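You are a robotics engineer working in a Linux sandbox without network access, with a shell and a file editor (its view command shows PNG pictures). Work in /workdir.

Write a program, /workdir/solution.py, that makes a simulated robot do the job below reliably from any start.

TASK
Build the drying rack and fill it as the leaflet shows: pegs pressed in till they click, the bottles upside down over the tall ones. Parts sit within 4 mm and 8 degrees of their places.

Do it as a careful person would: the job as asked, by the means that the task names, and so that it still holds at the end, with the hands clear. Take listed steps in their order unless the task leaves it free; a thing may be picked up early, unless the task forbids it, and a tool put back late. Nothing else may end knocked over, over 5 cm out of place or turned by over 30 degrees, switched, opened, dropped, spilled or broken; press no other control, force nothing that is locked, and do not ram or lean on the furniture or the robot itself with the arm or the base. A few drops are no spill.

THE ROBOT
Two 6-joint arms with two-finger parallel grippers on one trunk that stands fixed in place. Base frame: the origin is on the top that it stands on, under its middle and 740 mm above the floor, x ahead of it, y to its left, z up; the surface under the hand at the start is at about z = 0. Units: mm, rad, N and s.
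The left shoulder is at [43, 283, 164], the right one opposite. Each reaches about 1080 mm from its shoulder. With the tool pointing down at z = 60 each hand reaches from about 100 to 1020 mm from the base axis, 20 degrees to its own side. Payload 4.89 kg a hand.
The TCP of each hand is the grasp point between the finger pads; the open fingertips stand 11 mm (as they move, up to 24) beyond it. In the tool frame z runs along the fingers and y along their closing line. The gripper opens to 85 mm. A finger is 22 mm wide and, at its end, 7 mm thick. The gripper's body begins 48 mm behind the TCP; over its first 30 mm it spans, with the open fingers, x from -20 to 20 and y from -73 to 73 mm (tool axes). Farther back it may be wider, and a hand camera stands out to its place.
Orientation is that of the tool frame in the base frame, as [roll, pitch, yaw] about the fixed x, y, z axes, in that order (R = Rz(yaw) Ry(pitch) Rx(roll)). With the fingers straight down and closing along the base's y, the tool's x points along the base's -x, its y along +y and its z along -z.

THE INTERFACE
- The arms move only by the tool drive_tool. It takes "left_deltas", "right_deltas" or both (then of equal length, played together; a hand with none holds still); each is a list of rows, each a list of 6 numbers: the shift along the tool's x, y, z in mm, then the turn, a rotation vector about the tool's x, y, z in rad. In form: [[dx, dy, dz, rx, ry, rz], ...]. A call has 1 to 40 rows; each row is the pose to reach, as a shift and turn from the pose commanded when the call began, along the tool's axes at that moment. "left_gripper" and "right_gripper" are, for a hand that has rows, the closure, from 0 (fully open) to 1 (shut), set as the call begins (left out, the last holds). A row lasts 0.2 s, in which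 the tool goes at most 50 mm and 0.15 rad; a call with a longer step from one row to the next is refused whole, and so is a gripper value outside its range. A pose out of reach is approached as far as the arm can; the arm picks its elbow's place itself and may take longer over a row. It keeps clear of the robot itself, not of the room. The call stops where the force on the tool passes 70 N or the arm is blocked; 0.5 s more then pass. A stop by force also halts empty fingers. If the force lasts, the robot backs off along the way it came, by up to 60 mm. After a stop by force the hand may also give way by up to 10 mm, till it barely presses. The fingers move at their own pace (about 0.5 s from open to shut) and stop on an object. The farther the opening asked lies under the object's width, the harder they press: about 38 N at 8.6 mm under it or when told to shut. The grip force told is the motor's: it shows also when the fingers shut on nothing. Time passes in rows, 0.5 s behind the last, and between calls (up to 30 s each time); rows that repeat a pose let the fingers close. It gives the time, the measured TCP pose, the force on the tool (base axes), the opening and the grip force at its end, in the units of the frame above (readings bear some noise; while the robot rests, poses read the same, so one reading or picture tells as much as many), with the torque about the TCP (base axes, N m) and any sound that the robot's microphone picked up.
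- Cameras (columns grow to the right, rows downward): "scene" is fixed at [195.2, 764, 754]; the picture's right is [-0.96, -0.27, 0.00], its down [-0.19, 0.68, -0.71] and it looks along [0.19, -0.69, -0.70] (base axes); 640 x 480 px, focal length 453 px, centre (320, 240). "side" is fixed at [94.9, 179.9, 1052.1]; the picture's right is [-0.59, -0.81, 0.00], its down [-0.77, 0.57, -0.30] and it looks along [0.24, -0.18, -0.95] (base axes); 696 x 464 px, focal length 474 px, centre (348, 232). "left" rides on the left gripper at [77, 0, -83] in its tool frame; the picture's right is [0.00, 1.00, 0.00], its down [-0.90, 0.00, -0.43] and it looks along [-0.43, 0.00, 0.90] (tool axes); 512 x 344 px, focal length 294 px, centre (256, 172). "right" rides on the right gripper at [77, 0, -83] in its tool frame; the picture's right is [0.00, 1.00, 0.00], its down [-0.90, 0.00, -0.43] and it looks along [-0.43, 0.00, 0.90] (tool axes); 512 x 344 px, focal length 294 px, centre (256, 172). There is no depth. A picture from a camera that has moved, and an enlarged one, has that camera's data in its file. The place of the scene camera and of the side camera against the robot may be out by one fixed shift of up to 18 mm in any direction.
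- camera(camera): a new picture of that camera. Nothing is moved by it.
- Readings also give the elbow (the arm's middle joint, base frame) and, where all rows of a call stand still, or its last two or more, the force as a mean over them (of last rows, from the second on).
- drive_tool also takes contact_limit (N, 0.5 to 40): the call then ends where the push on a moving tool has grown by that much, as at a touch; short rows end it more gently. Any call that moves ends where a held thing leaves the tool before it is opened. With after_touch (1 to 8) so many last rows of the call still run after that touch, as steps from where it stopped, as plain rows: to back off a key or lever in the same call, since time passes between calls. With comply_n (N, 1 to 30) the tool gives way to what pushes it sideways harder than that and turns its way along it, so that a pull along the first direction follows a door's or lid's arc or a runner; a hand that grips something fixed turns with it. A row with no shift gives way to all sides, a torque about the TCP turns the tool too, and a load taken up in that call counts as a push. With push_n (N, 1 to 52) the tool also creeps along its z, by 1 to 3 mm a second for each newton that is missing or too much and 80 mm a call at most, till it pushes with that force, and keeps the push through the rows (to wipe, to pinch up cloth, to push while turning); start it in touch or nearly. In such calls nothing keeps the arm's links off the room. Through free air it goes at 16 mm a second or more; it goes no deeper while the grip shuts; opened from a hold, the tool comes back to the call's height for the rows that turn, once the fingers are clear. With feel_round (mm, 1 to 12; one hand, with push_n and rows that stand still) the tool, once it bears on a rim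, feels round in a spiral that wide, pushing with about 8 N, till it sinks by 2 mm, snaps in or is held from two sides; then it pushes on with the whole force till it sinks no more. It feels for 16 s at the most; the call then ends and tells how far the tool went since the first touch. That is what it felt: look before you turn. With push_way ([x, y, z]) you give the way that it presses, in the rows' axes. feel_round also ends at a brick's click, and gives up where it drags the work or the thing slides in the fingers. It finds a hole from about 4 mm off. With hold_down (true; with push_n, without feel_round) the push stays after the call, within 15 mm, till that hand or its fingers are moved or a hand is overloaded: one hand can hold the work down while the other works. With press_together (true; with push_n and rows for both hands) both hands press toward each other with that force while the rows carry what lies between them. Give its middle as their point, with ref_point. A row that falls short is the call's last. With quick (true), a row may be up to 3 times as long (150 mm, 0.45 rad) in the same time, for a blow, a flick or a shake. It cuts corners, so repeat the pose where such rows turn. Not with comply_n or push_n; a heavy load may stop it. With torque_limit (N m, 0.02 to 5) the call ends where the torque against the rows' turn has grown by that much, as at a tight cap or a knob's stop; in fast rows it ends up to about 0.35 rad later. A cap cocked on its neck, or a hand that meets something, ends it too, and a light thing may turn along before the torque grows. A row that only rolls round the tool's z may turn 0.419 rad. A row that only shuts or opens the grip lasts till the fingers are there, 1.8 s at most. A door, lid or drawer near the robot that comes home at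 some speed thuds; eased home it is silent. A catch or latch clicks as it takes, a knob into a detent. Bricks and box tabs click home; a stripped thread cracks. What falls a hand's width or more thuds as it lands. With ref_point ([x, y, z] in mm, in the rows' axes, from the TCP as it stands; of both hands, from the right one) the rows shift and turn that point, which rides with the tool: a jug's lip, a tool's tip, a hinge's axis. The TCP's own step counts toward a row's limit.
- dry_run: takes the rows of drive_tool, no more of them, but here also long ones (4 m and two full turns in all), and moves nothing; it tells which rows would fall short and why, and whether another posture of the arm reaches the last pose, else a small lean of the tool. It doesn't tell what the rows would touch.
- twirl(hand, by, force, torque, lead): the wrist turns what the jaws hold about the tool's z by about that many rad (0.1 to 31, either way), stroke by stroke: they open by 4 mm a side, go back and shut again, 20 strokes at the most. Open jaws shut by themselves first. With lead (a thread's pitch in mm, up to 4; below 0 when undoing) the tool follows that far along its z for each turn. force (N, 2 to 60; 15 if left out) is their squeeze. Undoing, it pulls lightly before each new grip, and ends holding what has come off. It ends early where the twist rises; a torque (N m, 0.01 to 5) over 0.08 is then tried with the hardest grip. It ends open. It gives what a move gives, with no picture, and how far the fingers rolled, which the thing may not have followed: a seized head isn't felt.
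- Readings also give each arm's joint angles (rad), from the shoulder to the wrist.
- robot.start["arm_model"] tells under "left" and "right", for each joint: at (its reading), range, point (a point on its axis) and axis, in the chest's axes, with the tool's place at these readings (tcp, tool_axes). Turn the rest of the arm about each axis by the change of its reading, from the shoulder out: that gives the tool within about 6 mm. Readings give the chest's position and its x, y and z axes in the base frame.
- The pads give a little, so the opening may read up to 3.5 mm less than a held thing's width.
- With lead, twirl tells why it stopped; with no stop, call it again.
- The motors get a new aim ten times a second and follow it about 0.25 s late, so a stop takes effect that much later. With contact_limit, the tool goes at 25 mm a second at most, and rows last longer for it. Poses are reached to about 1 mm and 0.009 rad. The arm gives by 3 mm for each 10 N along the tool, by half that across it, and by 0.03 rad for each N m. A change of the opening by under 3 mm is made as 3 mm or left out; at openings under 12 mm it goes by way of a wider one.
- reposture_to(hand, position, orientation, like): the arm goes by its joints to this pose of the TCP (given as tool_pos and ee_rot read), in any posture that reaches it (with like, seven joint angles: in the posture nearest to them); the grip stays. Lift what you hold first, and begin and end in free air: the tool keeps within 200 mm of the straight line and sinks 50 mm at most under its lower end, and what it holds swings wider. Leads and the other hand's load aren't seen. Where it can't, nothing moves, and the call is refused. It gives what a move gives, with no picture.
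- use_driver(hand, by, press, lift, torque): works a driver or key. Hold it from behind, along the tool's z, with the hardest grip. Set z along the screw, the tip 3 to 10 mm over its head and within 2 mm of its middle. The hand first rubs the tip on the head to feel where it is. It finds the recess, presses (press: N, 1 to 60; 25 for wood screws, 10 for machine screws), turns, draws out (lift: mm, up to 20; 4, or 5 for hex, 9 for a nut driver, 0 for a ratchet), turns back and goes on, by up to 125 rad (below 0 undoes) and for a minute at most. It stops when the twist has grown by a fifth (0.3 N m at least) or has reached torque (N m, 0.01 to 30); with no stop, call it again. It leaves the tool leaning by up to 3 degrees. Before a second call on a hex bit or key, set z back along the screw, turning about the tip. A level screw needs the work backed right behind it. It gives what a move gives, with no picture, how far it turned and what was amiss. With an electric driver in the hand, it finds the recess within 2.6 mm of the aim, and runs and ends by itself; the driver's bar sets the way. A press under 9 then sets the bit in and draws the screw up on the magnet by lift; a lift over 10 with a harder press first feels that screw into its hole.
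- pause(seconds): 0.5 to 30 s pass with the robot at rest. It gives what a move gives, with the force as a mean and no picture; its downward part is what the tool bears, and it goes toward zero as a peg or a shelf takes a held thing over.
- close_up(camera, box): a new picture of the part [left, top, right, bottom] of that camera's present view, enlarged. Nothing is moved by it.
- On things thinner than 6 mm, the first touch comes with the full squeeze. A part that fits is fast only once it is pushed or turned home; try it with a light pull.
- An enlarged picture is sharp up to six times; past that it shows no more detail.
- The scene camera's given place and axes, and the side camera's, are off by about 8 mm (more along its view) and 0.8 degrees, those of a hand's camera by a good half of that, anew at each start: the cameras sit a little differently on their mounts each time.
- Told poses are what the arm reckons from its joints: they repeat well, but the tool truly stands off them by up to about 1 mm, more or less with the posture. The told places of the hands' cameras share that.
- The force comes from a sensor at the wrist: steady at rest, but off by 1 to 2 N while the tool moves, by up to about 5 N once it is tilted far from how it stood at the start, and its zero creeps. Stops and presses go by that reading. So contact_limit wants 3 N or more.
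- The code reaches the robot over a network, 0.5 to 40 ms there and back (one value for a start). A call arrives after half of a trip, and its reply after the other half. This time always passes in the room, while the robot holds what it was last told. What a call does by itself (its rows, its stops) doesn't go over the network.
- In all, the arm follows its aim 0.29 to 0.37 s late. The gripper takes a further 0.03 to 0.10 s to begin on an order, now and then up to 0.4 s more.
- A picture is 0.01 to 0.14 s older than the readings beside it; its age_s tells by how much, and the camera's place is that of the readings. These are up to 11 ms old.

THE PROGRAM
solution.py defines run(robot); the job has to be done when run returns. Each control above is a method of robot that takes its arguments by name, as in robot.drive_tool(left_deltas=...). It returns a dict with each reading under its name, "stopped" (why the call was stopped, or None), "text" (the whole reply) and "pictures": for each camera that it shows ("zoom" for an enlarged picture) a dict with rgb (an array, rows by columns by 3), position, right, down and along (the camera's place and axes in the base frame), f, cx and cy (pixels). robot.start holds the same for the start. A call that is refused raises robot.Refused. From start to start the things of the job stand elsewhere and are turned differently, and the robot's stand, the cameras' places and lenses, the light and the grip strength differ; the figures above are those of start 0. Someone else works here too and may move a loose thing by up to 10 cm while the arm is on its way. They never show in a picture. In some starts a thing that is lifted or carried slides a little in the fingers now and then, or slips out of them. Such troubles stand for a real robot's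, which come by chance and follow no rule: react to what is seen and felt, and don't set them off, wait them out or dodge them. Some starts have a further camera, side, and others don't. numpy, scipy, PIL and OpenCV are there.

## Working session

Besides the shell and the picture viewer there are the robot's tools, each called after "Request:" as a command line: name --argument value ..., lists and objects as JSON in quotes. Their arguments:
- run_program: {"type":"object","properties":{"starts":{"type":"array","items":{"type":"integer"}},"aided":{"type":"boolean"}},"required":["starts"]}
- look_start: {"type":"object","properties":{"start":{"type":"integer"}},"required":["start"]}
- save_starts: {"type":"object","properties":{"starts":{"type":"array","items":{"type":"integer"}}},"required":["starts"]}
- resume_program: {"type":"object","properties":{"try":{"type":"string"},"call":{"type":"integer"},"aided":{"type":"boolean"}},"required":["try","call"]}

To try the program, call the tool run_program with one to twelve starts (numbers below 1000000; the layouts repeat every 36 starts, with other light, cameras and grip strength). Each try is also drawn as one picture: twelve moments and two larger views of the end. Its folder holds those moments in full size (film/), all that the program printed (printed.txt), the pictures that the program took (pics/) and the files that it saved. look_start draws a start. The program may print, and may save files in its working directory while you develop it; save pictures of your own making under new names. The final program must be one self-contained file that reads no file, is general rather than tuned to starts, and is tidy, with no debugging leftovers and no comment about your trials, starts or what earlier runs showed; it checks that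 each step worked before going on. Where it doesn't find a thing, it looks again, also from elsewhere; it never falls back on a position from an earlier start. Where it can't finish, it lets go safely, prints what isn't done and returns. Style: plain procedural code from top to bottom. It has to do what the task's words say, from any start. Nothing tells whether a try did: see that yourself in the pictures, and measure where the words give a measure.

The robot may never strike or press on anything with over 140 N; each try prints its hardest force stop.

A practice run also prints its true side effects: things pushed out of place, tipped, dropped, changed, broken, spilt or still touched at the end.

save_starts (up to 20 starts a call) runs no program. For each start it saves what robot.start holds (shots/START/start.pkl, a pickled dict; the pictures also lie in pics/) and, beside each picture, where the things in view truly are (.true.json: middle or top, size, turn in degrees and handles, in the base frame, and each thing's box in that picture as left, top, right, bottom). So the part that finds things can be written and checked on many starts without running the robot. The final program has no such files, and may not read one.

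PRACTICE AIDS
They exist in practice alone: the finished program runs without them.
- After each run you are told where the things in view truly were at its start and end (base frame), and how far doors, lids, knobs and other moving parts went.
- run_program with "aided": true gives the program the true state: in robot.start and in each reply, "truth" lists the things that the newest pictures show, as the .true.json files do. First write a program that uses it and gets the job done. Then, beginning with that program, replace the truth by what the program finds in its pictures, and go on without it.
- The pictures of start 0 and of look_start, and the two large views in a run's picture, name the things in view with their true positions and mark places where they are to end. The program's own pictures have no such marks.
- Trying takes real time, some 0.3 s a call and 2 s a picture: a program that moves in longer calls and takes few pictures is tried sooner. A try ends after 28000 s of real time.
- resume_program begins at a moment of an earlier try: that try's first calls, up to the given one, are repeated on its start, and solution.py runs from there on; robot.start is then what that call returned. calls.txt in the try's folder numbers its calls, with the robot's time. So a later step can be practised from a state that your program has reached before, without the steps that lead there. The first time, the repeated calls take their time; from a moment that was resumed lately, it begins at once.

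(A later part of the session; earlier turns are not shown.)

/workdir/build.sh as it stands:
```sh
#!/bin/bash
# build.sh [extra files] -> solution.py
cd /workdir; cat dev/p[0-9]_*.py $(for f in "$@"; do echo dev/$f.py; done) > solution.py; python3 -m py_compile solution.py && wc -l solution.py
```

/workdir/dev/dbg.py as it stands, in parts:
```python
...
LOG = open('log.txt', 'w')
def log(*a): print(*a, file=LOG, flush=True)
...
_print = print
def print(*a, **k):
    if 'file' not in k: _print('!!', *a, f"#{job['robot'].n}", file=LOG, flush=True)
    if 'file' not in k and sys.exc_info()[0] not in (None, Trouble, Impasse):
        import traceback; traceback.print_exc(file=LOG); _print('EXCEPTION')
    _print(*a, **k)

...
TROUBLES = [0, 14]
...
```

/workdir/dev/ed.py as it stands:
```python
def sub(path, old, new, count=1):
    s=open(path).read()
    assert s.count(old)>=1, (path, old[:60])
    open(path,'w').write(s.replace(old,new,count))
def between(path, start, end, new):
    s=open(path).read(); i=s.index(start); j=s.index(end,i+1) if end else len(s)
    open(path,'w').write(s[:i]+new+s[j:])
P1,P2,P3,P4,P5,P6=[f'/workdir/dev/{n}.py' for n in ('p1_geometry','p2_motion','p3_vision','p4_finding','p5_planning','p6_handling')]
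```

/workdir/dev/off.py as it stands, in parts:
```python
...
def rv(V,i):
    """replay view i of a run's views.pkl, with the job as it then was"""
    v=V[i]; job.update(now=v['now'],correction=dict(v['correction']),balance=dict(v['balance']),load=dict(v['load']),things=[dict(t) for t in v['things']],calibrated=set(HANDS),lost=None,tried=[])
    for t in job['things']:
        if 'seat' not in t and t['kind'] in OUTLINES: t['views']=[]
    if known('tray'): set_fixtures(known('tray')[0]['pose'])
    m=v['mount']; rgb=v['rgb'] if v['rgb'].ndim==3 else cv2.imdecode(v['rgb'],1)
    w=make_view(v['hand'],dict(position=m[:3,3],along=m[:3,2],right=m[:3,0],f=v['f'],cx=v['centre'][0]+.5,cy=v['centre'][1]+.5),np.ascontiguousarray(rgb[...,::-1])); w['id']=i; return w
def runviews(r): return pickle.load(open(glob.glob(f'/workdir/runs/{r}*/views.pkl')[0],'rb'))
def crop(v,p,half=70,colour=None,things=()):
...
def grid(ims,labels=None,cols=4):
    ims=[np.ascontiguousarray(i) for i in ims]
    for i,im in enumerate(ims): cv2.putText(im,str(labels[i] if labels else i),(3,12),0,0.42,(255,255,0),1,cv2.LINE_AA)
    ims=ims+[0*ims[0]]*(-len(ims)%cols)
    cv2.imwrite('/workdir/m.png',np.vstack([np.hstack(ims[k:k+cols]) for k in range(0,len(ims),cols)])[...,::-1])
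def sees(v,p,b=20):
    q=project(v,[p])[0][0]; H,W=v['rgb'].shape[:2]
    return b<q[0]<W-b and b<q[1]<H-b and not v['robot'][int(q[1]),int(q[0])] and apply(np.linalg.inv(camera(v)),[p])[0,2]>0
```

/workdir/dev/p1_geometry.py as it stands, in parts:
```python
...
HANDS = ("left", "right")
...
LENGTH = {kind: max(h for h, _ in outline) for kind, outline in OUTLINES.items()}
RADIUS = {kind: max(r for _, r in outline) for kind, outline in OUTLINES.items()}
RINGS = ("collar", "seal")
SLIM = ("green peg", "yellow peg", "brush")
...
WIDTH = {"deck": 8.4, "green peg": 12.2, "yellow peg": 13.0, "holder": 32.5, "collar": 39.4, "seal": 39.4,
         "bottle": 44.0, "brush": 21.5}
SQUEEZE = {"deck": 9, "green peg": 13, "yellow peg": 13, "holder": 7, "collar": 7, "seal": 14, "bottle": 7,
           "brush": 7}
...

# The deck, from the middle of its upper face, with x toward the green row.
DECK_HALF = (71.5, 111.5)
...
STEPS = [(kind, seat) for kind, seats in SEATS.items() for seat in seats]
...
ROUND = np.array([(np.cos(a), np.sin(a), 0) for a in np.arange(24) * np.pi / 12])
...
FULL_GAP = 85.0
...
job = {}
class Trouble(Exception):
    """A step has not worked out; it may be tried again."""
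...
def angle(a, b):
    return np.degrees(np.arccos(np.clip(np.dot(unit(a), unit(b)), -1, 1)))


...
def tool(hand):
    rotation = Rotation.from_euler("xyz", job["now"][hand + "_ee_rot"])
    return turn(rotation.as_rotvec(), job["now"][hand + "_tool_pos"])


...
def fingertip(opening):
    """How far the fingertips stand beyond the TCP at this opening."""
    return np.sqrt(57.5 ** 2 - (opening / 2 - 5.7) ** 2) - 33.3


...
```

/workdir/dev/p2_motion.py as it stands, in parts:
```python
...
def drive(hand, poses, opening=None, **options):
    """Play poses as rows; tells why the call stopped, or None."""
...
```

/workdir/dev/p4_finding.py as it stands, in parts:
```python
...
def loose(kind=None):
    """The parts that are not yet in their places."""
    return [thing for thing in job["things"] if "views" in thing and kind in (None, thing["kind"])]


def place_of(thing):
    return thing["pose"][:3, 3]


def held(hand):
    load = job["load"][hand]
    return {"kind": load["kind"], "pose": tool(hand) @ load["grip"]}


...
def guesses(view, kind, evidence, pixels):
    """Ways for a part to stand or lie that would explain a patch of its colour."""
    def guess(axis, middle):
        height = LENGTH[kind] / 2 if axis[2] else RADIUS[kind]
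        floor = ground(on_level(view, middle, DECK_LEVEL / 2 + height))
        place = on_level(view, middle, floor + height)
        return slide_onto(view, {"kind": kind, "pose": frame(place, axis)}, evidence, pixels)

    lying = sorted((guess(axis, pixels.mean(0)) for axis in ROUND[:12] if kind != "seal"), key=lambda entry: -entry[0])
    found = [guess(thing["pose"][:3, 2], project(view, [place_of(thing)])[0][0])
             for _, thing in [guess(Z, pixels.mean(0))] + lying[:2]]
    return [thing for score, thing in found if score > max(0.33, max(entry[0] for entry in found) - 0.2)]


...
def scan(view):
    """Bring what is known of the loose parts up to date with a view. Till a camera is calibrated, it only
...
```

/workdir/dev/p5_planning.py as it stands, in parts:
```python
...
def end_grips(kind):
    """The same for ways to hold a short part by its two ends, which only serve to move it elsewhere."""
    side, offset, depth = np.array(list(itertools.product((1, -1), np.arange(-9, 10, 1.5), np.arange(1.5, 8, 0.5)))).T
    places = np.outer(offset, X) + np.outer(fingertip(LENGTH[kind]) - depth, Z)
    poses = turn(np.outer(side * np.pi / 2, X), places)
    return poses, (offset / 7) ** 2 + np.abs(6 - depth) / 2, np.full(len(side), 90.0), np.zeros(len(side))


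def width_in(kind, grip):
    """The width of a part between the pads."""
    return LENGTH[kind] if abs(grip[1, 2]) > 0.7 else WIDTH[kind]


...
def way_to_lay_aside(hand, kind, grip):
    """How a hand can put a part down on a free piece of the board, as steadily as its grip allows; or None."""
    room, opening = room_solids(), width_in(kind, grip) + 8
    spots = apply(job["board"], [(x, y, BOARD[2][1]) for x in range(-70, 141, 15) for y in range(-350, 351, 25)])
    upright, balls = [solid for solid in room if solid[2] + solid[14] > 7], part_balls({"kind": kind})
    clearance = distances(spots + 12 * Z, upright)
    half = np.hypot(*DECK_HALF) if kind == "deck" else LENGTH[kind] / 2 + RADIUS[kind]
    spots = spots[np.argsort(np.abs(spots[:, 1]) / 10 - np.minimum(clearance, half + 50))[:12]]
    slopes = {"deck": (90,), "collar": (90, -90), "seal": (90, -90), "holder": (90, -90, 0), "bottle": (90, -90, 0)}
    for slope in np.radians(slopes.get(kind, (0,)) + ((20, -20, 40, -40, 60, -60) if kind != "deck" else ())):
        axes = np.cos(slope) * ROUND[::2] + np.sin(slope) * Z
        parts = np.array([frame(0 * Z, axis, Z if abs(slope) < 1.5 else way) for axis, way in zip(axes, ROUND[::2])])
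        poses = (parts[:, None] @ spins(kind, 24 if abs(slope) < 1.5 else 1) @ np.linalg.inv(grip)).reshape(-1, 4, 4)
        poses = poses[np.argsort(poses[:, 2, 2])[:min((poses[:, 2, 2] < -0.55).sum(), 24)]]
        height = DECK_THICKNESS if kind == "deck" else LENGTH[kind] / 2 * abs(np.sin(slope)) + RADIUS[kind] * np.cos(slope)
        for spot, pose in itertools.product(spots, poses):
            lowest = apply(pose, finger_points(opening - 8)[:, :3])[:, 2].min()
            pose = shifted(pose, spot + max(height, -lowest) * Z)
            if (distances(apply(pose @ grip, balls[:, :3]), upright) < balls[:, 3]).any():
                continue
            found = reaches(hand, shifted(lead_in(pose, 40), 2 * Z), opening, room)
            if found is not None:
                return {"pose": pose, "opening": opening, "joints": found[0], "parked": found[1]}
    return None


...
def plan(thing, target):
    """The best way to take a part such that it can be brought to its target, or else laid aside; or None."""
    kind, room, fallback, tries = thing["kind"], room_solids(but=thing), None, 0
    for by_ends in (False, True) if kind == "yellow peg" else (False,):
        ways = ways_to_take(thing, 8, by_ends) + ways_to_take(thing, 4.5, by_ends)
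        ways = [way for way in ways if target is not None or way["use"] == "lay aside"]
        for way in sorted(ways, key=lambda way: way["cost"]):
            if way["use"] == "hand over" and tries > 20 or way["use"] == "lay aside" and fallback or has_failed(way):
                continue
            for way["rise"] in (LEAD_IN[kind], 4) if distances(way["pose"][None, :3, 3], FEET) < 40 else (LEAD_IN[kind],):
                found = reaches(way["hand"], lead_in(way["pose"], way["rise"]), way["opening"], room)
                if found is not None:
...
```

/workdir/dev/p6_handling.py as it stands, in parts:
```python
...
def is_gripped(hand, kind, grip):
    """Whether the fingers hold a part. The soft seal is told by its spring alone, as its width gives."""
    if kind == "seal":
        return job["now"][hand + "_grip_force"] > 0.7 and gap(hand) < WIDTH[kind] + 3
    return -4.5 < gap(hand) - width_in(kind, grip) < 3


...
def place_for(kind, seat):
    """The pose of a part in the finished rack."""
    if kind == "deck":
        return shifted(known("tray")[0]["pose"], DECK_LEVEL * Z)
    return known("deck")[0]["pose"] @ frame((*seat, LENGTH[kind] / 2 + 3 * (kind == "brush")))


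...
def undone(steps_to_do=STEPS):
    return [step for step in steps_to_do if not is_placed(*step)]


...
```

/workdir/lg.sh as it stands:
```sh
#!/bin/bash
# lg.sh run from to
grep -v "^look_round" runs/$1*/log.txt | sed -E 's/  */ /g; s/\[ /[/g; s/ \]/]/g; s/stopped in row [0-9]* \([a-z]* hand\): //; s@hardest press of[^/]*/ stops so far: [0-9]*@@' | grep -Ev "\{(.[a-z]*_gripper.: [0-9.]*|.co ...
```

Request:
run_program --starts '[18,11,14,15,16,20]' --aided true

```text
start 18: the program ran to its end; ended at 1120 s after 980 calls; force stops 0; side effects: none; picture: runs/033_start18/film.png
truly, at the start (base frame, mm): white peg deck middle [410.0, 300.0, 24.0], turned -90.0 degrees; small blue bottle middle [478.0, 31.0, 62.0], turned -3.0 degrees; small blue bottle middle [385.0, -200.0, 62.0], turned 112.0 degrees; small blue bottle middle [348.0, -428.0, 21.0], turned 176.0 degrees; black collar middle [298.0, 364.0, 15.0], turned -171.0 degrees; orange seal middle [315.0, -150.0, 17.0], turned -90.0 degrees; black collar middle [296.0, 220.0, 15.0], turned -135.0 degrees; orange seal middle [315.0, -225.0, 17.0], turned -90.0 degrees; teal brush holder middle [169.0, -243.0, 31.0], turned 34.0 degrees; pink neck brush middle [382.0, -305.0, 70.0], turned -90.0 degrees; tall green peg middle [230.0, -140.0, 51.0], turned -90.0 degrees; tall green peg middle [230.0, -195.0, 51.0], turned -90.0 degrees; tall green peg middle [230.0, -250.0, 51.0], turned -90.0 degrees; short yellow peg middle [164.0, 358.0, 6.0], turned -30.0 degrees; short yellow peg middle [303.0, 289.0, 12.0], turned -123.0 degrees; short yellow peg middle [177.0, 287.0, 8.0], turned 52.0 degrees
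truly, at the end (base frame, mm): white peg deck middle [318.0, 28.0, 36.0], turned -90.0 degrees; small blue bottle middle [478.0, 31.0, 62.0], turned -3.0 degrees; small blue bottle middle [385.0, -200.0, 62.0], turned 112.0 degrees; small blue bottle middle [348.0, -428.0, 21.0], turned 176.0 degrees; black collar middle [276.0, 54.0, 32.0], turned 174.0 degrees; orange seal middle [338.0, 109.0, 42.0], turned 133.0 degrees; black collar middle [277.0, 108.0, 32.0], turned -149.0 degrees; orange seal middle [277.0, 1.0, 26.0], turned -26.0 degrees; teal brush holder middle [359.0, -57.0, 54.0], turned 65.0 degrees; pink neck brush middle [382.0, -305.0, 70.0], turned -90.0 degrees; tall green peg middle [358.0, 112.0, 67.0], turned -75.0 degrees; tall green peg middle [358.0, 54.0, 67.0], turned -75.0 degrees; tall green peg middle [358.0, -4.0, 67.0], turned -60.0 degrees; short yellow peg middle [277.0, -53.0, 48.0], turned 162.0 degrees; short yellow peg middle [276.0, 55.0, 48.0], turned 125.0 degrees; short yellow peg middle [277.0, 1.0, 48.0], turned 1.0 degrees
Trouble: the deck has slid in the left hand.
Trouble: the seal has slipped out of the right hand.
Stopping: no seal was found that can be taken.
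Not in place: seal, bottle, bottle, bottle, brush.

start 11: the program ran to its end; ended at 1351 s after 992 calls; force stops 0; side effects: none; picture: runs/033_start11/film.png
truly, at the start (base frame, mm): white peg deck middle [410.0, 250.0, 24.0], turned -90.0 degrees; small blue bottle middle [390.0, -201.0, 62.0], turned 174.0 degrees; small blue bottle middle [405.0, -490.0, 21.0], turned -173.0 degrees; small blue bottle middle [440.0, -399.0, 62.0], turned -49.0 degrees; black collar middle [179.0, 305.0, 12.0], turned 164.0 degrees; orange seal middle [315.0, -200.0, 17.0], turned -90.0 degrees; black collar middle [274.0, 138.0, 15.0], turned -44.0 degrees; orange seal middle [315.0, -275.0, 17.0], turned -90.0 degrees; teal brush holder middle [295.0, -367.0, 37.0], turned -76.0 degrees; pink neck brush middle [382.0, -355.0, 70.0], turned -90.0 degrees; tall green peg middle [230.0, -190.0, 51.0], turned -90.0 degrees; tall green peg middle [230.0, -245.0, 51.0], turned -90.0 degrees; tall green peg middle [230.0, -300.0, 51.0], turned -90.0 degrees; short yellow peg middle [203.0, 259.0, 12.0], turned -110.0 degrees; short yellow peg middle [289.0, 254.0, 12.0], turned -174.0 degrees; short yellow peg middle [166.0, 256.0, 6.0], turned -71.0 degrees
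truly, at the end (base frame, mm): white peg deck middle [319.0, -20.0, 36.0], turned -91.0 degrees; small blue bottle middle [359.0, 63.0, 79.0], turned -86.0 degrees; small blue bottle middle [358.0, -54.0, 79.0], turned -90.0 degrees; small blue bottle middle [358.0, 6.0, 79.0], turned 65.0 degrees; black collar middle [276.0, 9.0, 32.0], turned 119.0 degrees; orange seal middle [276.0, -46.0, 26.0], turned -60.0 degrees; black collar middle [277.0, 62.0, 32.0], turned -100.0 degrees; orange seal middle [276.0, -99.0, 26.0], turned -61.0 degrees; teal brush holder middle [358.0, -106.0, 54.0], turned -76.0 degrees; pink neck brush middle [358.0, -105.0, 91.0], turned -45.0 degrees; tall green peg middle [359.0, 64.0, 67.0], turned -76.0 degrees; tall green peg middle [359.0, 6.0, 67.0], turned -65.0 degrees; tall green peg middle [358.0, -52.0, 67.0], turned -61.0 degrees; short yellow peg middle [275.0, -46.0, 49.0], turned 61.0 degrees; short yellow peg middle [277.0, 62.0, 48.0], turned -170.0 degrees; short yellow peg middle [276.0, -100.0, 48.0], turned -105.0 degrees
Trouble: the brush is no longer where it was.
The rack is built and filled.

start 14: the program ran to its end; ended at 1346 s after 972 calls; force stops 0; side effects: none; picture: runs/033_start14/film.png
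truly, at the start (base frame, mm): white peg deck middle [410.0, 250.0, 24.0], turned -90.0 degrees; small blue bottle middle [489.0, -210.0, 62.0], turned 92.0 degrees; small blue bottle middle [460.0, -275.0, 62.0], turned -90.0 degrees; small blue bottle middle [499.0, -484.0, 21.0], turned -176.0 degrees; black collar middle [179.0, 365.0, 12.0], turned -58.0 degrees; orange seal middle [315.0, -200.0, 17.0], turned -90.0 degrees; black collar middle [190.0, 112.0, 14.0], turned -129.0 degrees; orange seal middle [315.0, -275.0, 17.0], turned -90.0 degrees; teal brush holder middle [298.0, -414.0, 37.0], turned -50.0 degrees; pink neck brush middle [382.0, -355.0, 70.0], turned -90.0 degrees; tall green peg middle [230.0, -190.0, 51.0], turned -90.0 degrees; tall green peg middle [230.0, -245.0, 51.0], turned -90.0 degrees; tall green peg middle [230.0, -300.0, 51.0], turned -90.0 degrees; short yellow peg middle [256.0, 317.0, 12.0], turned -103.0 degrees; short yellow peg middle [291.0, 275.0, 12.0], turned 19.0 degrees; short yellow peg middle [197.0, 235.0, 12.0], turned -139.0 degrees
truly, at the end (base frame, mm): white peg deck middle [318.0, -22.0, 36.0], turned -90.0 degrees; small blue bottle middle [357.0, 62.0, 79.0], turned 48.0 degrees; small blue bottle middle [358.0, 4.0, 79.0], turned -120.0 degrees; small blue bottle middle [358.0, -54.0, 79.0], turned -156.0 degrees; black collar middle [275.0, 7.0, 32.0], turned 92.0 degrees; orange seal middle [276.0, -48.0, 26.0], turned -63.0 degrees; black collar middle [275.0, 60.0, 32.0], turned -160.0 degrees; orange seal middle [276.0, -103.0, 26.0], turned 135.0 degrees; teal brush holder middle [359.0, -107.0, 54.0], turned -51.0 degrees; pink neck brush middle [357.0, -105.0, 91.0], turned -31.0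 degrees; tall green peg middle [358.0, 62.0, 67.0], turned -75.0 degrees; tall green peg middle [358.0, 4.0, 67.0], turned -61.0 degrees; tall green peg middle [358.0, -53.0, 67.0], turned -75.0 degrees; short yellow peg middle [276.0, -103.0, 48.0], turned -3.0 degrees; short yellow peg middle [276.0, -49.0, 48.0], turned 43.0 degrees; short yellow peg middle [276.0, 5.0, 48.0], turned -78.0 degrees
Trouble: the deck has slid in the left hand.
Trouble: the yellow peg has slid in the right hand.
Trouble: the holder is no longer where it was.
Trouble: the holder is no longer where it was.
Trouble: the collar is no longer where it was.
Trouble: the collar is no longer where it was.
The rack is built and filled.

start 15: the program ran to its end; ended at 1239 s after 913 calls; force stops 0; side effects: none; picture: runs/033_start15/film.png
truly, at the start (base frame, mm): white peg deck middle [410.0, 250.0, 24.0], turned -90.0 degrees; small blue bottle middle [438.0, -87.0, 62.0], turned 106.0 degrees; small blue bottle middle [339.0, -416.0, 62.0], turned -4.0 degrees; small blue bottle middle [394.0, -249.0, 62.0], turned 20.0 degrees; black collar middle [168.0, 363.0, 9.0], turned 34.0 degrees; orange seal middle [315.0, -200.0, 17.0], turned -90.0 degrees; black collar middle [275.0, 137.0, 15.0], turned -130.0 degrees; orange seal middle [315.0, -275.0, 17.0], turned -90.0 degrees; teal brush holder middle [171.0, -261.0, 31.0], turned -73.0 degrees; pink neck brush middle [382.0, -355.0, 70.0], turned -90.0 degrees; tall green peg middle [230.0, -190.0, 51.0], turned -90.0 degrees; tall green peg middle [230.0, -245.0, 51.0], turned -90.0 degrees; tall green peg middle [230.0, -300.0, 51.0], turned -90.0 degrees; short yellow peg middle [305.0, 276.0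, 12.0], turned -137.0 degrees; short yellow peg middle [251.0, 255.0, 12.0], turned -172.0 degrees; short yellow peg middle [167.0, 251.0, 6.0], turned 75.0 degrees
truly, at the end (base frame, mm): white peg deck middle [318.0, -22.0, 36.0], turned -90.0 degrees; small blue bottle middle [358.0, 61.0, 79.0], turned 45.0 degrees; small blue bottle middle [357.0, -54.0, 79.0], turned -176.0 degrees; small blue bottle middle [357.0, 4.0, 79.0], turned 160.0 degrees; black collar middle [276.0, 4.0, 32.0], turned 13.0 degrees; orange seal middle [276.0, -48.0, 26.0], turned -78.0 degrees; black collar middle [277.0, 59.0, 32.0], turned -146.0 degrees; orange seal middle [275.0, -103.0, 26.0], turned 0.0 degrees; teal brush holder middle [358.0, -108.0, 54.0], turned -43.0 degrees; pink neck brush middle [358.0, -106.0, 91.0], turned -30.0 degrees; tall green peg middle [358.0, 61.0, 67.0], turned -77.0 degrees; tall green peg middle [358.0, 3.0, 67.0], turned -61.0 degrees; tall green peg middle [358.0, -55.0, 67.0], turned -75.0 degrees; short yellow peg middle [275.0, -103.0, 48.0], turned 44.0 degrees; short yellow peg middle [276.0, 5.0, 48.0], turned 25.0 degrees; short yellow peg middle [276.0, -49.0, 48.0], turned -27.0 degrees
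Trouble: the deck is no longer where it was.
The rack is built and filled.

start 16: the program ran to its end; ended at 1210 s after 905 calls; force stops 0; side effects: none; picture: runs/033_start16/film.png
truly, at the start (base frame, mm): white peg deck middle [410.0, 250.0, 24.0], turned -90.0 degrees; small blue bottle middle [459.0, -17.0, 62.0], turned -96.0 degrees; small blue bottle middle [389.0, -278.0, 62.0], turned -163.0 degrees; small blue bottle middle [468.0, -275.0, 62.0], turned 110.0 degrees; black collar middle [287.0, 365.0, 15.0], turned 67.0 degrees; orange seal middle [315.0, -200.0, 17.0], turned -90.0 degrees; black collar middle [191.0, 59.0, 14.0], turned -39.0 degrees; orange seal middle [315.0, -275.0, 17.0], turned -90.0 degrees; teal brush holder middle [229.0, -376.0, 37.0], turned 59.0 degrees; pink neck brush middle [382.0, -355.0, 70.0], turned -90.0 degrees; tall green peg middle [230.0, -190.0, 51.0], turned -90.0 degrees; tall green peg middle [230.0, -245.0, 51.0], turned -90.0 degrees; tall green peg middle [230.0, -300.0, 51.0], turned -90.0 degrees; short yellow peg middle [286.0, 283.0, 12.0], turned -179.0 degrees; short yellow peg middle [248.0, 303.0, 12.0], turned 160.0 degrees; short yellow peg middle [167.0, 306.0, 6.0], turned 76.0 degrees
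truly, at the end (base frame, mm): white peg deck middle [318.0, -22.0, 36.0], turned -91.0 degrees; small blue bottle middle [359.0, 63.0, 79.0], turned -160.0 degrees; small blue bottle middle [359.0, 3.0, 79.0], turned -168.0 degrees; small blue bottle middle [358.0, -54.0, 79.0], turned -79.0 degrees; black collar middle [275.0, 7.0, 32.0], turned 6.0 degrees; orange seal middle [275.0, -48.0, 26.0], turned -64.0 degrees; black collar middle [277.0, 60.0, 32.0], turned 7.0 degrees; orange seal middle [275.0, -102.0, 26.0], turned -60.0 degrees; teal brush holder middle [357.0, -107.0, 54.0], turned 74.0 degrees; pink neck brush middle [358.0, -106.0, 91.0], turned -31.0 degrees; tall green peg middle [359.0, 62.0, 67.0], turned -76.0 degrees; tall green peg middle [358.0, 4.0, 67.0], turned -61.0 degrees; tall green peg middle [358.0, -54.0, 67.0], turned -75.0 degrees; short yellow peg middle [276.0, 6.0, 48.0], turned 65.0 degrees; short yellow peg middle [276.0, -48.0, 48.0], turned 79.0 degrees; short yellow peg middle [275.0, -102.0, 48.0], turned 8.0 degrees
Trouble: the right arm was stopped: stopped in row 8 (right hand): the held thing left the tool; the commanded pose is now the measured one.
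Trouble: the yellow peg has slipped out of the right hand.
Trouble: the seal is no longer where it was.
The rack is built and filled.

start 20: the program ran to its end; ended at 1271 s after 922 calls; force stops 0; side effects: none; picture: runs/033_start20/film.png
truly, at the start (base frame, mm): white peg deck middle [410.0, 250.0, 24.0], turned -90.0 degrees; small blue bottle middle [474.0, -80.0, 62.0], turned 55.0 degrees; small blue bottle middle [553.0, -506.0, 21.0], turned 176.0 degrees; small blue bottle middle [382.0, -276.0, 62.0], turned 26.0 degrees; black collar middle [256.0, 315.0, 15.0], turned -59.0 degrees; orange seal middle [315.0, -200.0, 17.0], turned -90.0 degrees; black collar middle [202.0, 69.0, 15.0], turned 172.0 degrees; orange seal middle [315.0, -275.0, 17.0], turned -90.0 degrees; teal brush holder middle [269.0, -332.0, 37.0], turned -2.0 degrees; pink neck brush middle [382.0, -355.0, 70.0], turned -90.0 degrees; tall green peg middle [230.0, -190.0, 51.0], turned -90.0 degrees; tall green peg middle [230.0, -245.0, 51.0], turned -90.0 degrees; tall green peg middle [230.0, -300.0, 51.0], turned -90.0 degrees; short yellow peg middle [287.0, 257.0, 12.0], turned -177.0 degrees; short yellow peg middle [178.0, 263.0, 6.0], turned -105.0 degrees; short yellow peg middle [162.0, 314.0, 6.0], turned -18.0 degrees
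truly, at the end (base frame, mm): white peg deck middle [318.0, -20.0, 36.0], turned -90.0 degrees; small blue bottle middle [358.0, 65.0, 79.0], turned 61.0 degrees; small blue bottle middle [358.0, -52.0, 79.0], turned -84.0 degrees; small blue bottle middle [359.0, 5.0, 79.0], turned 4.0 degrees; black collar middle [277.0, 7.0, 32.0], turned -43.0 degrees; orange seal middle [277.0, -46.0, 26.0], turned -63.0 degrees; black collar middle [277.0, 61.0, 32.0], turned 172.0 degrees; orange seal middle [276.0, -101.0, 26.0], turned -68.0 degrees; teal brush holder middle [358.0, -105.0, 54.0], turned -2.0 degrees; pink neck brush middle [357.0, -107.0, 91.0], turned -32.0 degrees; tall green peg middle [358.0, 64.0, 67.0], turned -77.0 degrees; tall green peg middle [358.0, 6.0, 67.0], turned -61.0 degrees; tall green peg middle [358.0, -52.0, 67.0], turned -61.0 degrees; short yellow peg middle [276.0, 61.0, 48.0], turned 26.0 degrees; short yellow peg middle [276.0, -101.0, 48.0], turned -143.0 degrees; short yellow peg middle [276.0, 7.0, 48.0], turned -50.0 degrees
Trouble: the right arm was stopped: stopped in row 16 (right hand): the held thing left the tool; the commanded pose is now the measured one.
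Trouble: the yellow peg has slipped out of the right hand.
Trouble: the bottle has slid in the left hand.
The rack is built and filled.
```

```bash
cd /workdir; ./lg.sh 033_start18 1 3000 | sed -n "/take \['seal', (-42, -81)/,\$p" | grep -v "refit_deck" | cut -c1-170 | head -24;  ./lg.sh 033_start18 1 3000 | grep -c "plan seal"; cat > /tmp/a.py <<'E'
exec(open('/workdir/dev/off.py').read())
ims=[];lab=[]
V=runviews('033_start18')
for i in range(len(V)):
    t=[t for t in V[i]['truth'] if 'seal' in t['name'] and t['centre'][1]>80 and t['centre'][2]<60]
    if not t: continue
    v=rv(V,i); c=np.array(t[0]['centre'])
    if not sees(v,c): continue
    ims.append(crop(v,c,60,'orange')); lab.append(i)
print(t,len(ims))
grid(ims[:9],lab,3)
E
python3 /tmp/a.py
```

```text
346:take ['seal', (-42, -81)] #798 t998
347: plan seal [328.7 96.07 26.58] z[-0.28 0.11 0.95] m0.70: None
348: scan v138 left {'bottle': 3, 'brush': 1}
349: scan v139 left {'bottle': 3, 'brush': 1}
350: scan v140 right {'bottle': 3, 'brush': 1}
351: scan v141 left {'bottle': 3, 'brush': 1}
352: scan v142 right {'bottle': 3, 'brush': 1}
353: scan v143 left {'bottle': 3, 'brush': 1}
354: scan v144 left {'seal': 1, 'bottle': 3, 'brush': 1}
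355: plan seal [329.03 96.64 26.49] z[-0.28 0.11 0.95] m0.70: None
356: plan seal [329.03 96.64 26.49] z[-0.28 0.11 0.95] m0.70: None
357: scan v145 right {'bottle': 3, 'brush': 1}
358: scan v146 right {'bottle': 3, 'brush': 1}
359: scan v147 left {'bottle': 3, 'brush': 1}
360: scan v148 right {'bottle': 3, 'brush': 1}
361: scan v149 right {'bottle': 3, 'brush': 1}
362: scan v150 left {'bottle': 3, 'brush': 1}
363: scan v151 left {'bottle': 3, 'brush': 1}
364: scan v152 right {'bottle': 3, 'brush': 1}
365: scan v153 left {'bottle': 3, 'brush': 1}
366: scan v154 right {'bottle': 3, 'brush': 1}
367: scan v155 left {'bottle': 3, 'brush': 1}
368: scan v156 left {'bottle': 3, 'brush': 1}
369: scan v157 right {'bottle': 3, 'brush': 1}
9
[{'name': 'orange seal', 'centre': [338.0, 109.0, 42.0], 'size': [40.0, 38.0, 6.0], 'yaw': 133.0, 'tilt': 90, 'foot_top_z': [15.0, 69.0]}] 33
```

View /workdir/m.png

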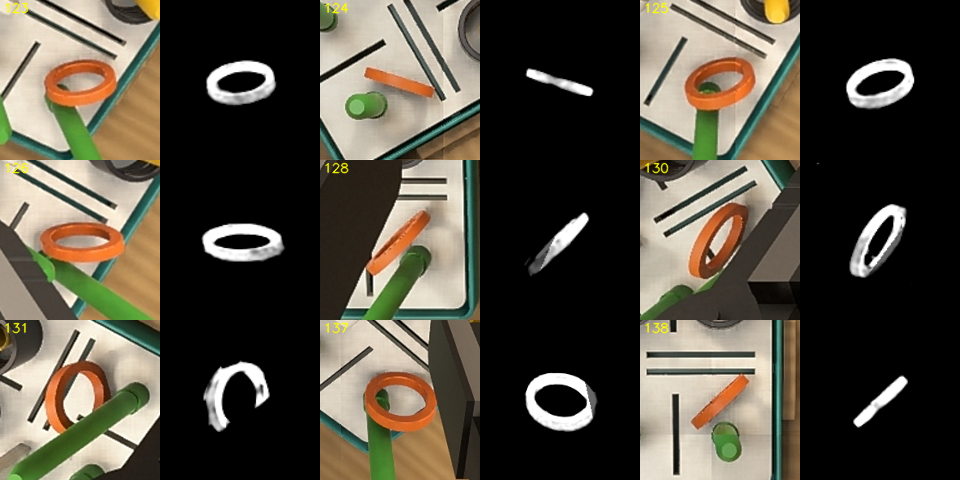

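```bash
cd /workdir; cat > /tmp/ed5.py <<'E'
import sys; sys.path.insert(0,'/workdir/dev')
from ed import *
sub(P4,''' for axis in ROUND[:12] if kind != "seal"), key''',''' for axis in ROUND[:12]), key''')
sub(P5,'''    places = np.outer(offset, X) + np.outer(fingertip(LENGTH[kind]) - depth, Z)
''','''    places = np.outer(offset, X) + np.outer(fingertip(LENGTH[kind]) + RADIUS[kind] - depth, Z)
''')
sub(P5,'''    side, offset, depth = np.array(list(itertools.product((1, -1), np.arange(-9, 10, 1.5), np.arange(1.5, 8, 0.5)))).T''',
'''    side, offset, depth = np.array(list(itertools.product((1, -1), np.arange(-9, 10, 1.5), np.arange(8, 14.5, 0.5)))).T''')
sub(P5,'np.abs(6 - depth) / 2','np.abs(12.5 - depth) / 2')
sub(P5,'''if kind == "yellow peg" else (False,):''','''if LENGTH.get(kind, FULL_GAP) < 70 else (False,):''')
sub(P6,'''    if kind == "seal":
        return job["now"]''','''    if kind == "seal" and width_in(kind, grip) == WIDTH[kind]:
        return job["now"]''')
between(P5,'''    slopes = {"deck": (90,)''','''        axes = np.cos(slope)''','''    for slope in np.radians(STEADY[kind]):
''')
sub(P1,'# The deck, from the middle','''# The slopes of its axis, in degrees, at which a part may be put down on the board, the steadiest first.
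STEADY = {"deck": (90,), **dict.fromkeys(RINGS, (90, -90, 60, -60, 40, -40, 20, -20)),
          **dict.fromkeys(SLIM, (0, 20, -20, 40, -40, 60, -60)),
          **dict.fromkeys(("holder", "bottle"), (90, -90, 0, 20, -20, 40, -40, 60, -60))}

# The deck, from the middle''')
E
python3 /tmp/ed5.py; cat > dev/e13.py <<'E'
TROUBLES[1] = 70
_play = play; DROPPED = set(); RNG = np.random.default_rng(int(time.time() * 1000) % 100000)
def play(hand, poses, opening=None):
    step = len(undone())
    if job['load'][hand] and sys._getframe(1).f_code.co_name == 'follow' and step not in DROPPED and len(poses) > 3 and RNG.random() < 0.6:
        DROPPED.add(step); k = RNG.integers(1, len(poses) - 1); kind = job['load'][hand]['kind']
        _play(hand, poses[:k]); log('DROP', kind, place_of(held(hand)))
        _play(hand, poses[k:k + 2], WIDTH[kind] + 8); drive(hand, [tool(hand)] * 3, max(WIDTH[kind] - SQUEEZE[kind], 0))
        raise Trouble('test drop')
    return _play(hand, poses, opening)
_install = install; SKIPPED = []
def install(todo):
    while True:
        try: return _install([s for s in todo if s not in SKIPPED])
        except Impasse as e:
            s = undone([s for s in todo if s not in SKIPPED])[0]; print('FAILED', s, e); _print('FAILED', s, e); SKIPPED.append(s); job.update(tried=[], balks=0)
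            if s[0] == 'deck' or len(SKIPPED) > 3: raise
            if 'peg' in s[0] or s[0] == 'holder': SKIPPED.extend(t for t in STEPS if t[1] == s[1] and t != s)
def print(*a, **k):
    if 'file' in k: return _print(*a, **k)
    _print('!!', *a, f"#{job['robot'].n}", file=LOG, flush=True)
    if sys.exc_info()[0] not in (None, Trouble, Impasse):
        import traceback; traceback.print_exc(file=LOG); _print('EXCEPTION')
    if not str(a[0]).startswith(('Trouble', 'FAILED')): _print(*a)
E
./build.sh dbg e7 e13; cat > /tmp/a.py <<'E'
exec(open('/workdir/dev/off.py').read())
V=runviews('033_start18')
for i in (123,124,125,126,130,131,137,138):
    v=rv(V,i); job['things']=[t for t in job['things'] if t['kind']!='seal' or 'seat' in t]; job['load']=dict.fromkeys(HANDS); scan(v)
    for t in loose('seal'):
        if place_of(t)[1]>50:
            w=plan(t,place_for('seal',(-42,-81))); print(i,place_of(t),t['pose'][:3,2],round(t['match'],2),w and (w['use'],w['opening'],angle(w['pose'][:3,2],-Z).round()))
E
python3 /tmp/a.py; python3 dev/bench.py seal 033_start11 033_start14 032_start34 031_start4
```

```text
2226 solution.py
123 [337.69 108.17  42.8 ] [ 0.73  0.68 -0.01] 0.87 ('lay aside', 14, np.float64(15.0))
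125 [338.17 108.43  41.97] [0.73 0.69 0.  ] 0.89 ('lay aside', 14, np.float64(15.0))
130 [336.79 107.96  42.11] [0.73 0.68 0.02] 0.87 ('lay aside', 14, np.float64(15.0))
131 [335.52 108.24  41.59] [0.75 0.66 0.01] 0.73 ('lay aside', 14, np.float64(15.0))
138 [338.55 108.59  43.2 ] [0.73 0.68 0.01] 0.89 ('lay aside', 14, np.float64(15.0))
seal {'ok': 45} match p10/50 [0.77 0.86] err50/90 [1.01 1.9 ] false m []
time 1.3
```

```bash
cd /workdir && ls && cat build.sh && cat dev/e13.py && wc -l dev/p*.py
```

```text
__pycache__
build.sh
dev
lg.sh
m.png
m2.png
montage.py
pics
runs
shots
solution.py
start0
truth.py
#!/bin/bash
# build.sh [extra files] -> solution.py
cd /workdir; cat dev/p[0-9]_*.py $(for f in "$@"; do echo dev/$f.py; done) > solution.py; python3 -m py_compile solution.py && wc -l solution.py
TROUBLES[1] = 70
_play = play; DROPPED = set(); RNG = np.random.default_rng(int(time.time() * 1000) % 100000)
def play(hand, poses, opening=None):
    step = len(undone())
    if job['load'][hand] and sys._getframe(1).f_code.co_name == 'follow' and step not in DROPPED and len(poses) > 3 and RNG.random() < 0.6:
        DROPPED.add(step); k = RNG.integers(1, len(poses) - 1); kind = job['load'][hand]['kind']
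        _play(hand, poses[:k]); log('DROP', kind, place_of(held(hand)))
        _play(hand, poses[k:k + 2], WIDTH[kind] + 8); drive(hand, [tool(hand)] * 3, max(WIDTH[kind] - SQUEEZE[kind], 0))
        raise Trouble('test drop')
    return _play(hand, poses, opening)
_install = install; SKIPPED = []
def install(todo):
    while True:
        try: return _install([s for s in todo if s not in SKIPPED])
        except Impasse as e:
            s = undone([s for s in todo if s not in SKIPPED])[0]; print('FAILED', s, e); _print('FAILED', s, e); SKIPPED.append(s); job.update(tried=[], balks=0)
            if s[0] == 'deck' or len(SKIPPED) > 3: raise
            if 'peg' in s[0] or s[0] == 'holder': SKIPPED.extend(t for t in STEPS if t[1] == s[1] and t != s)
def print(*a, **k):
    if 'file' in k: return _print(*a, **k)
    _print('!!', *a, f"#{job['robot'].n}", file=LOG, flush=True)
    if sys.exc_info()[0] not in (None, Trouble, Impasse):
        import traceback; traceback.print_exc(file=LOG); _print('EXCEPTION')
    if not str(a[0]).startswith(('Trouble', 'FAILED')): _print(*a)
   485 dev/p1_geometry.py
   111 dev/p2_motion.py
   256 dev/p3_vision.py
   287 dev/p4_finding.py
   280 dev/p5_planning.py
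   691 dev/p6_handling.py
    15 dev/pegs.py
    14 dev/pix.py
  2139 total
```

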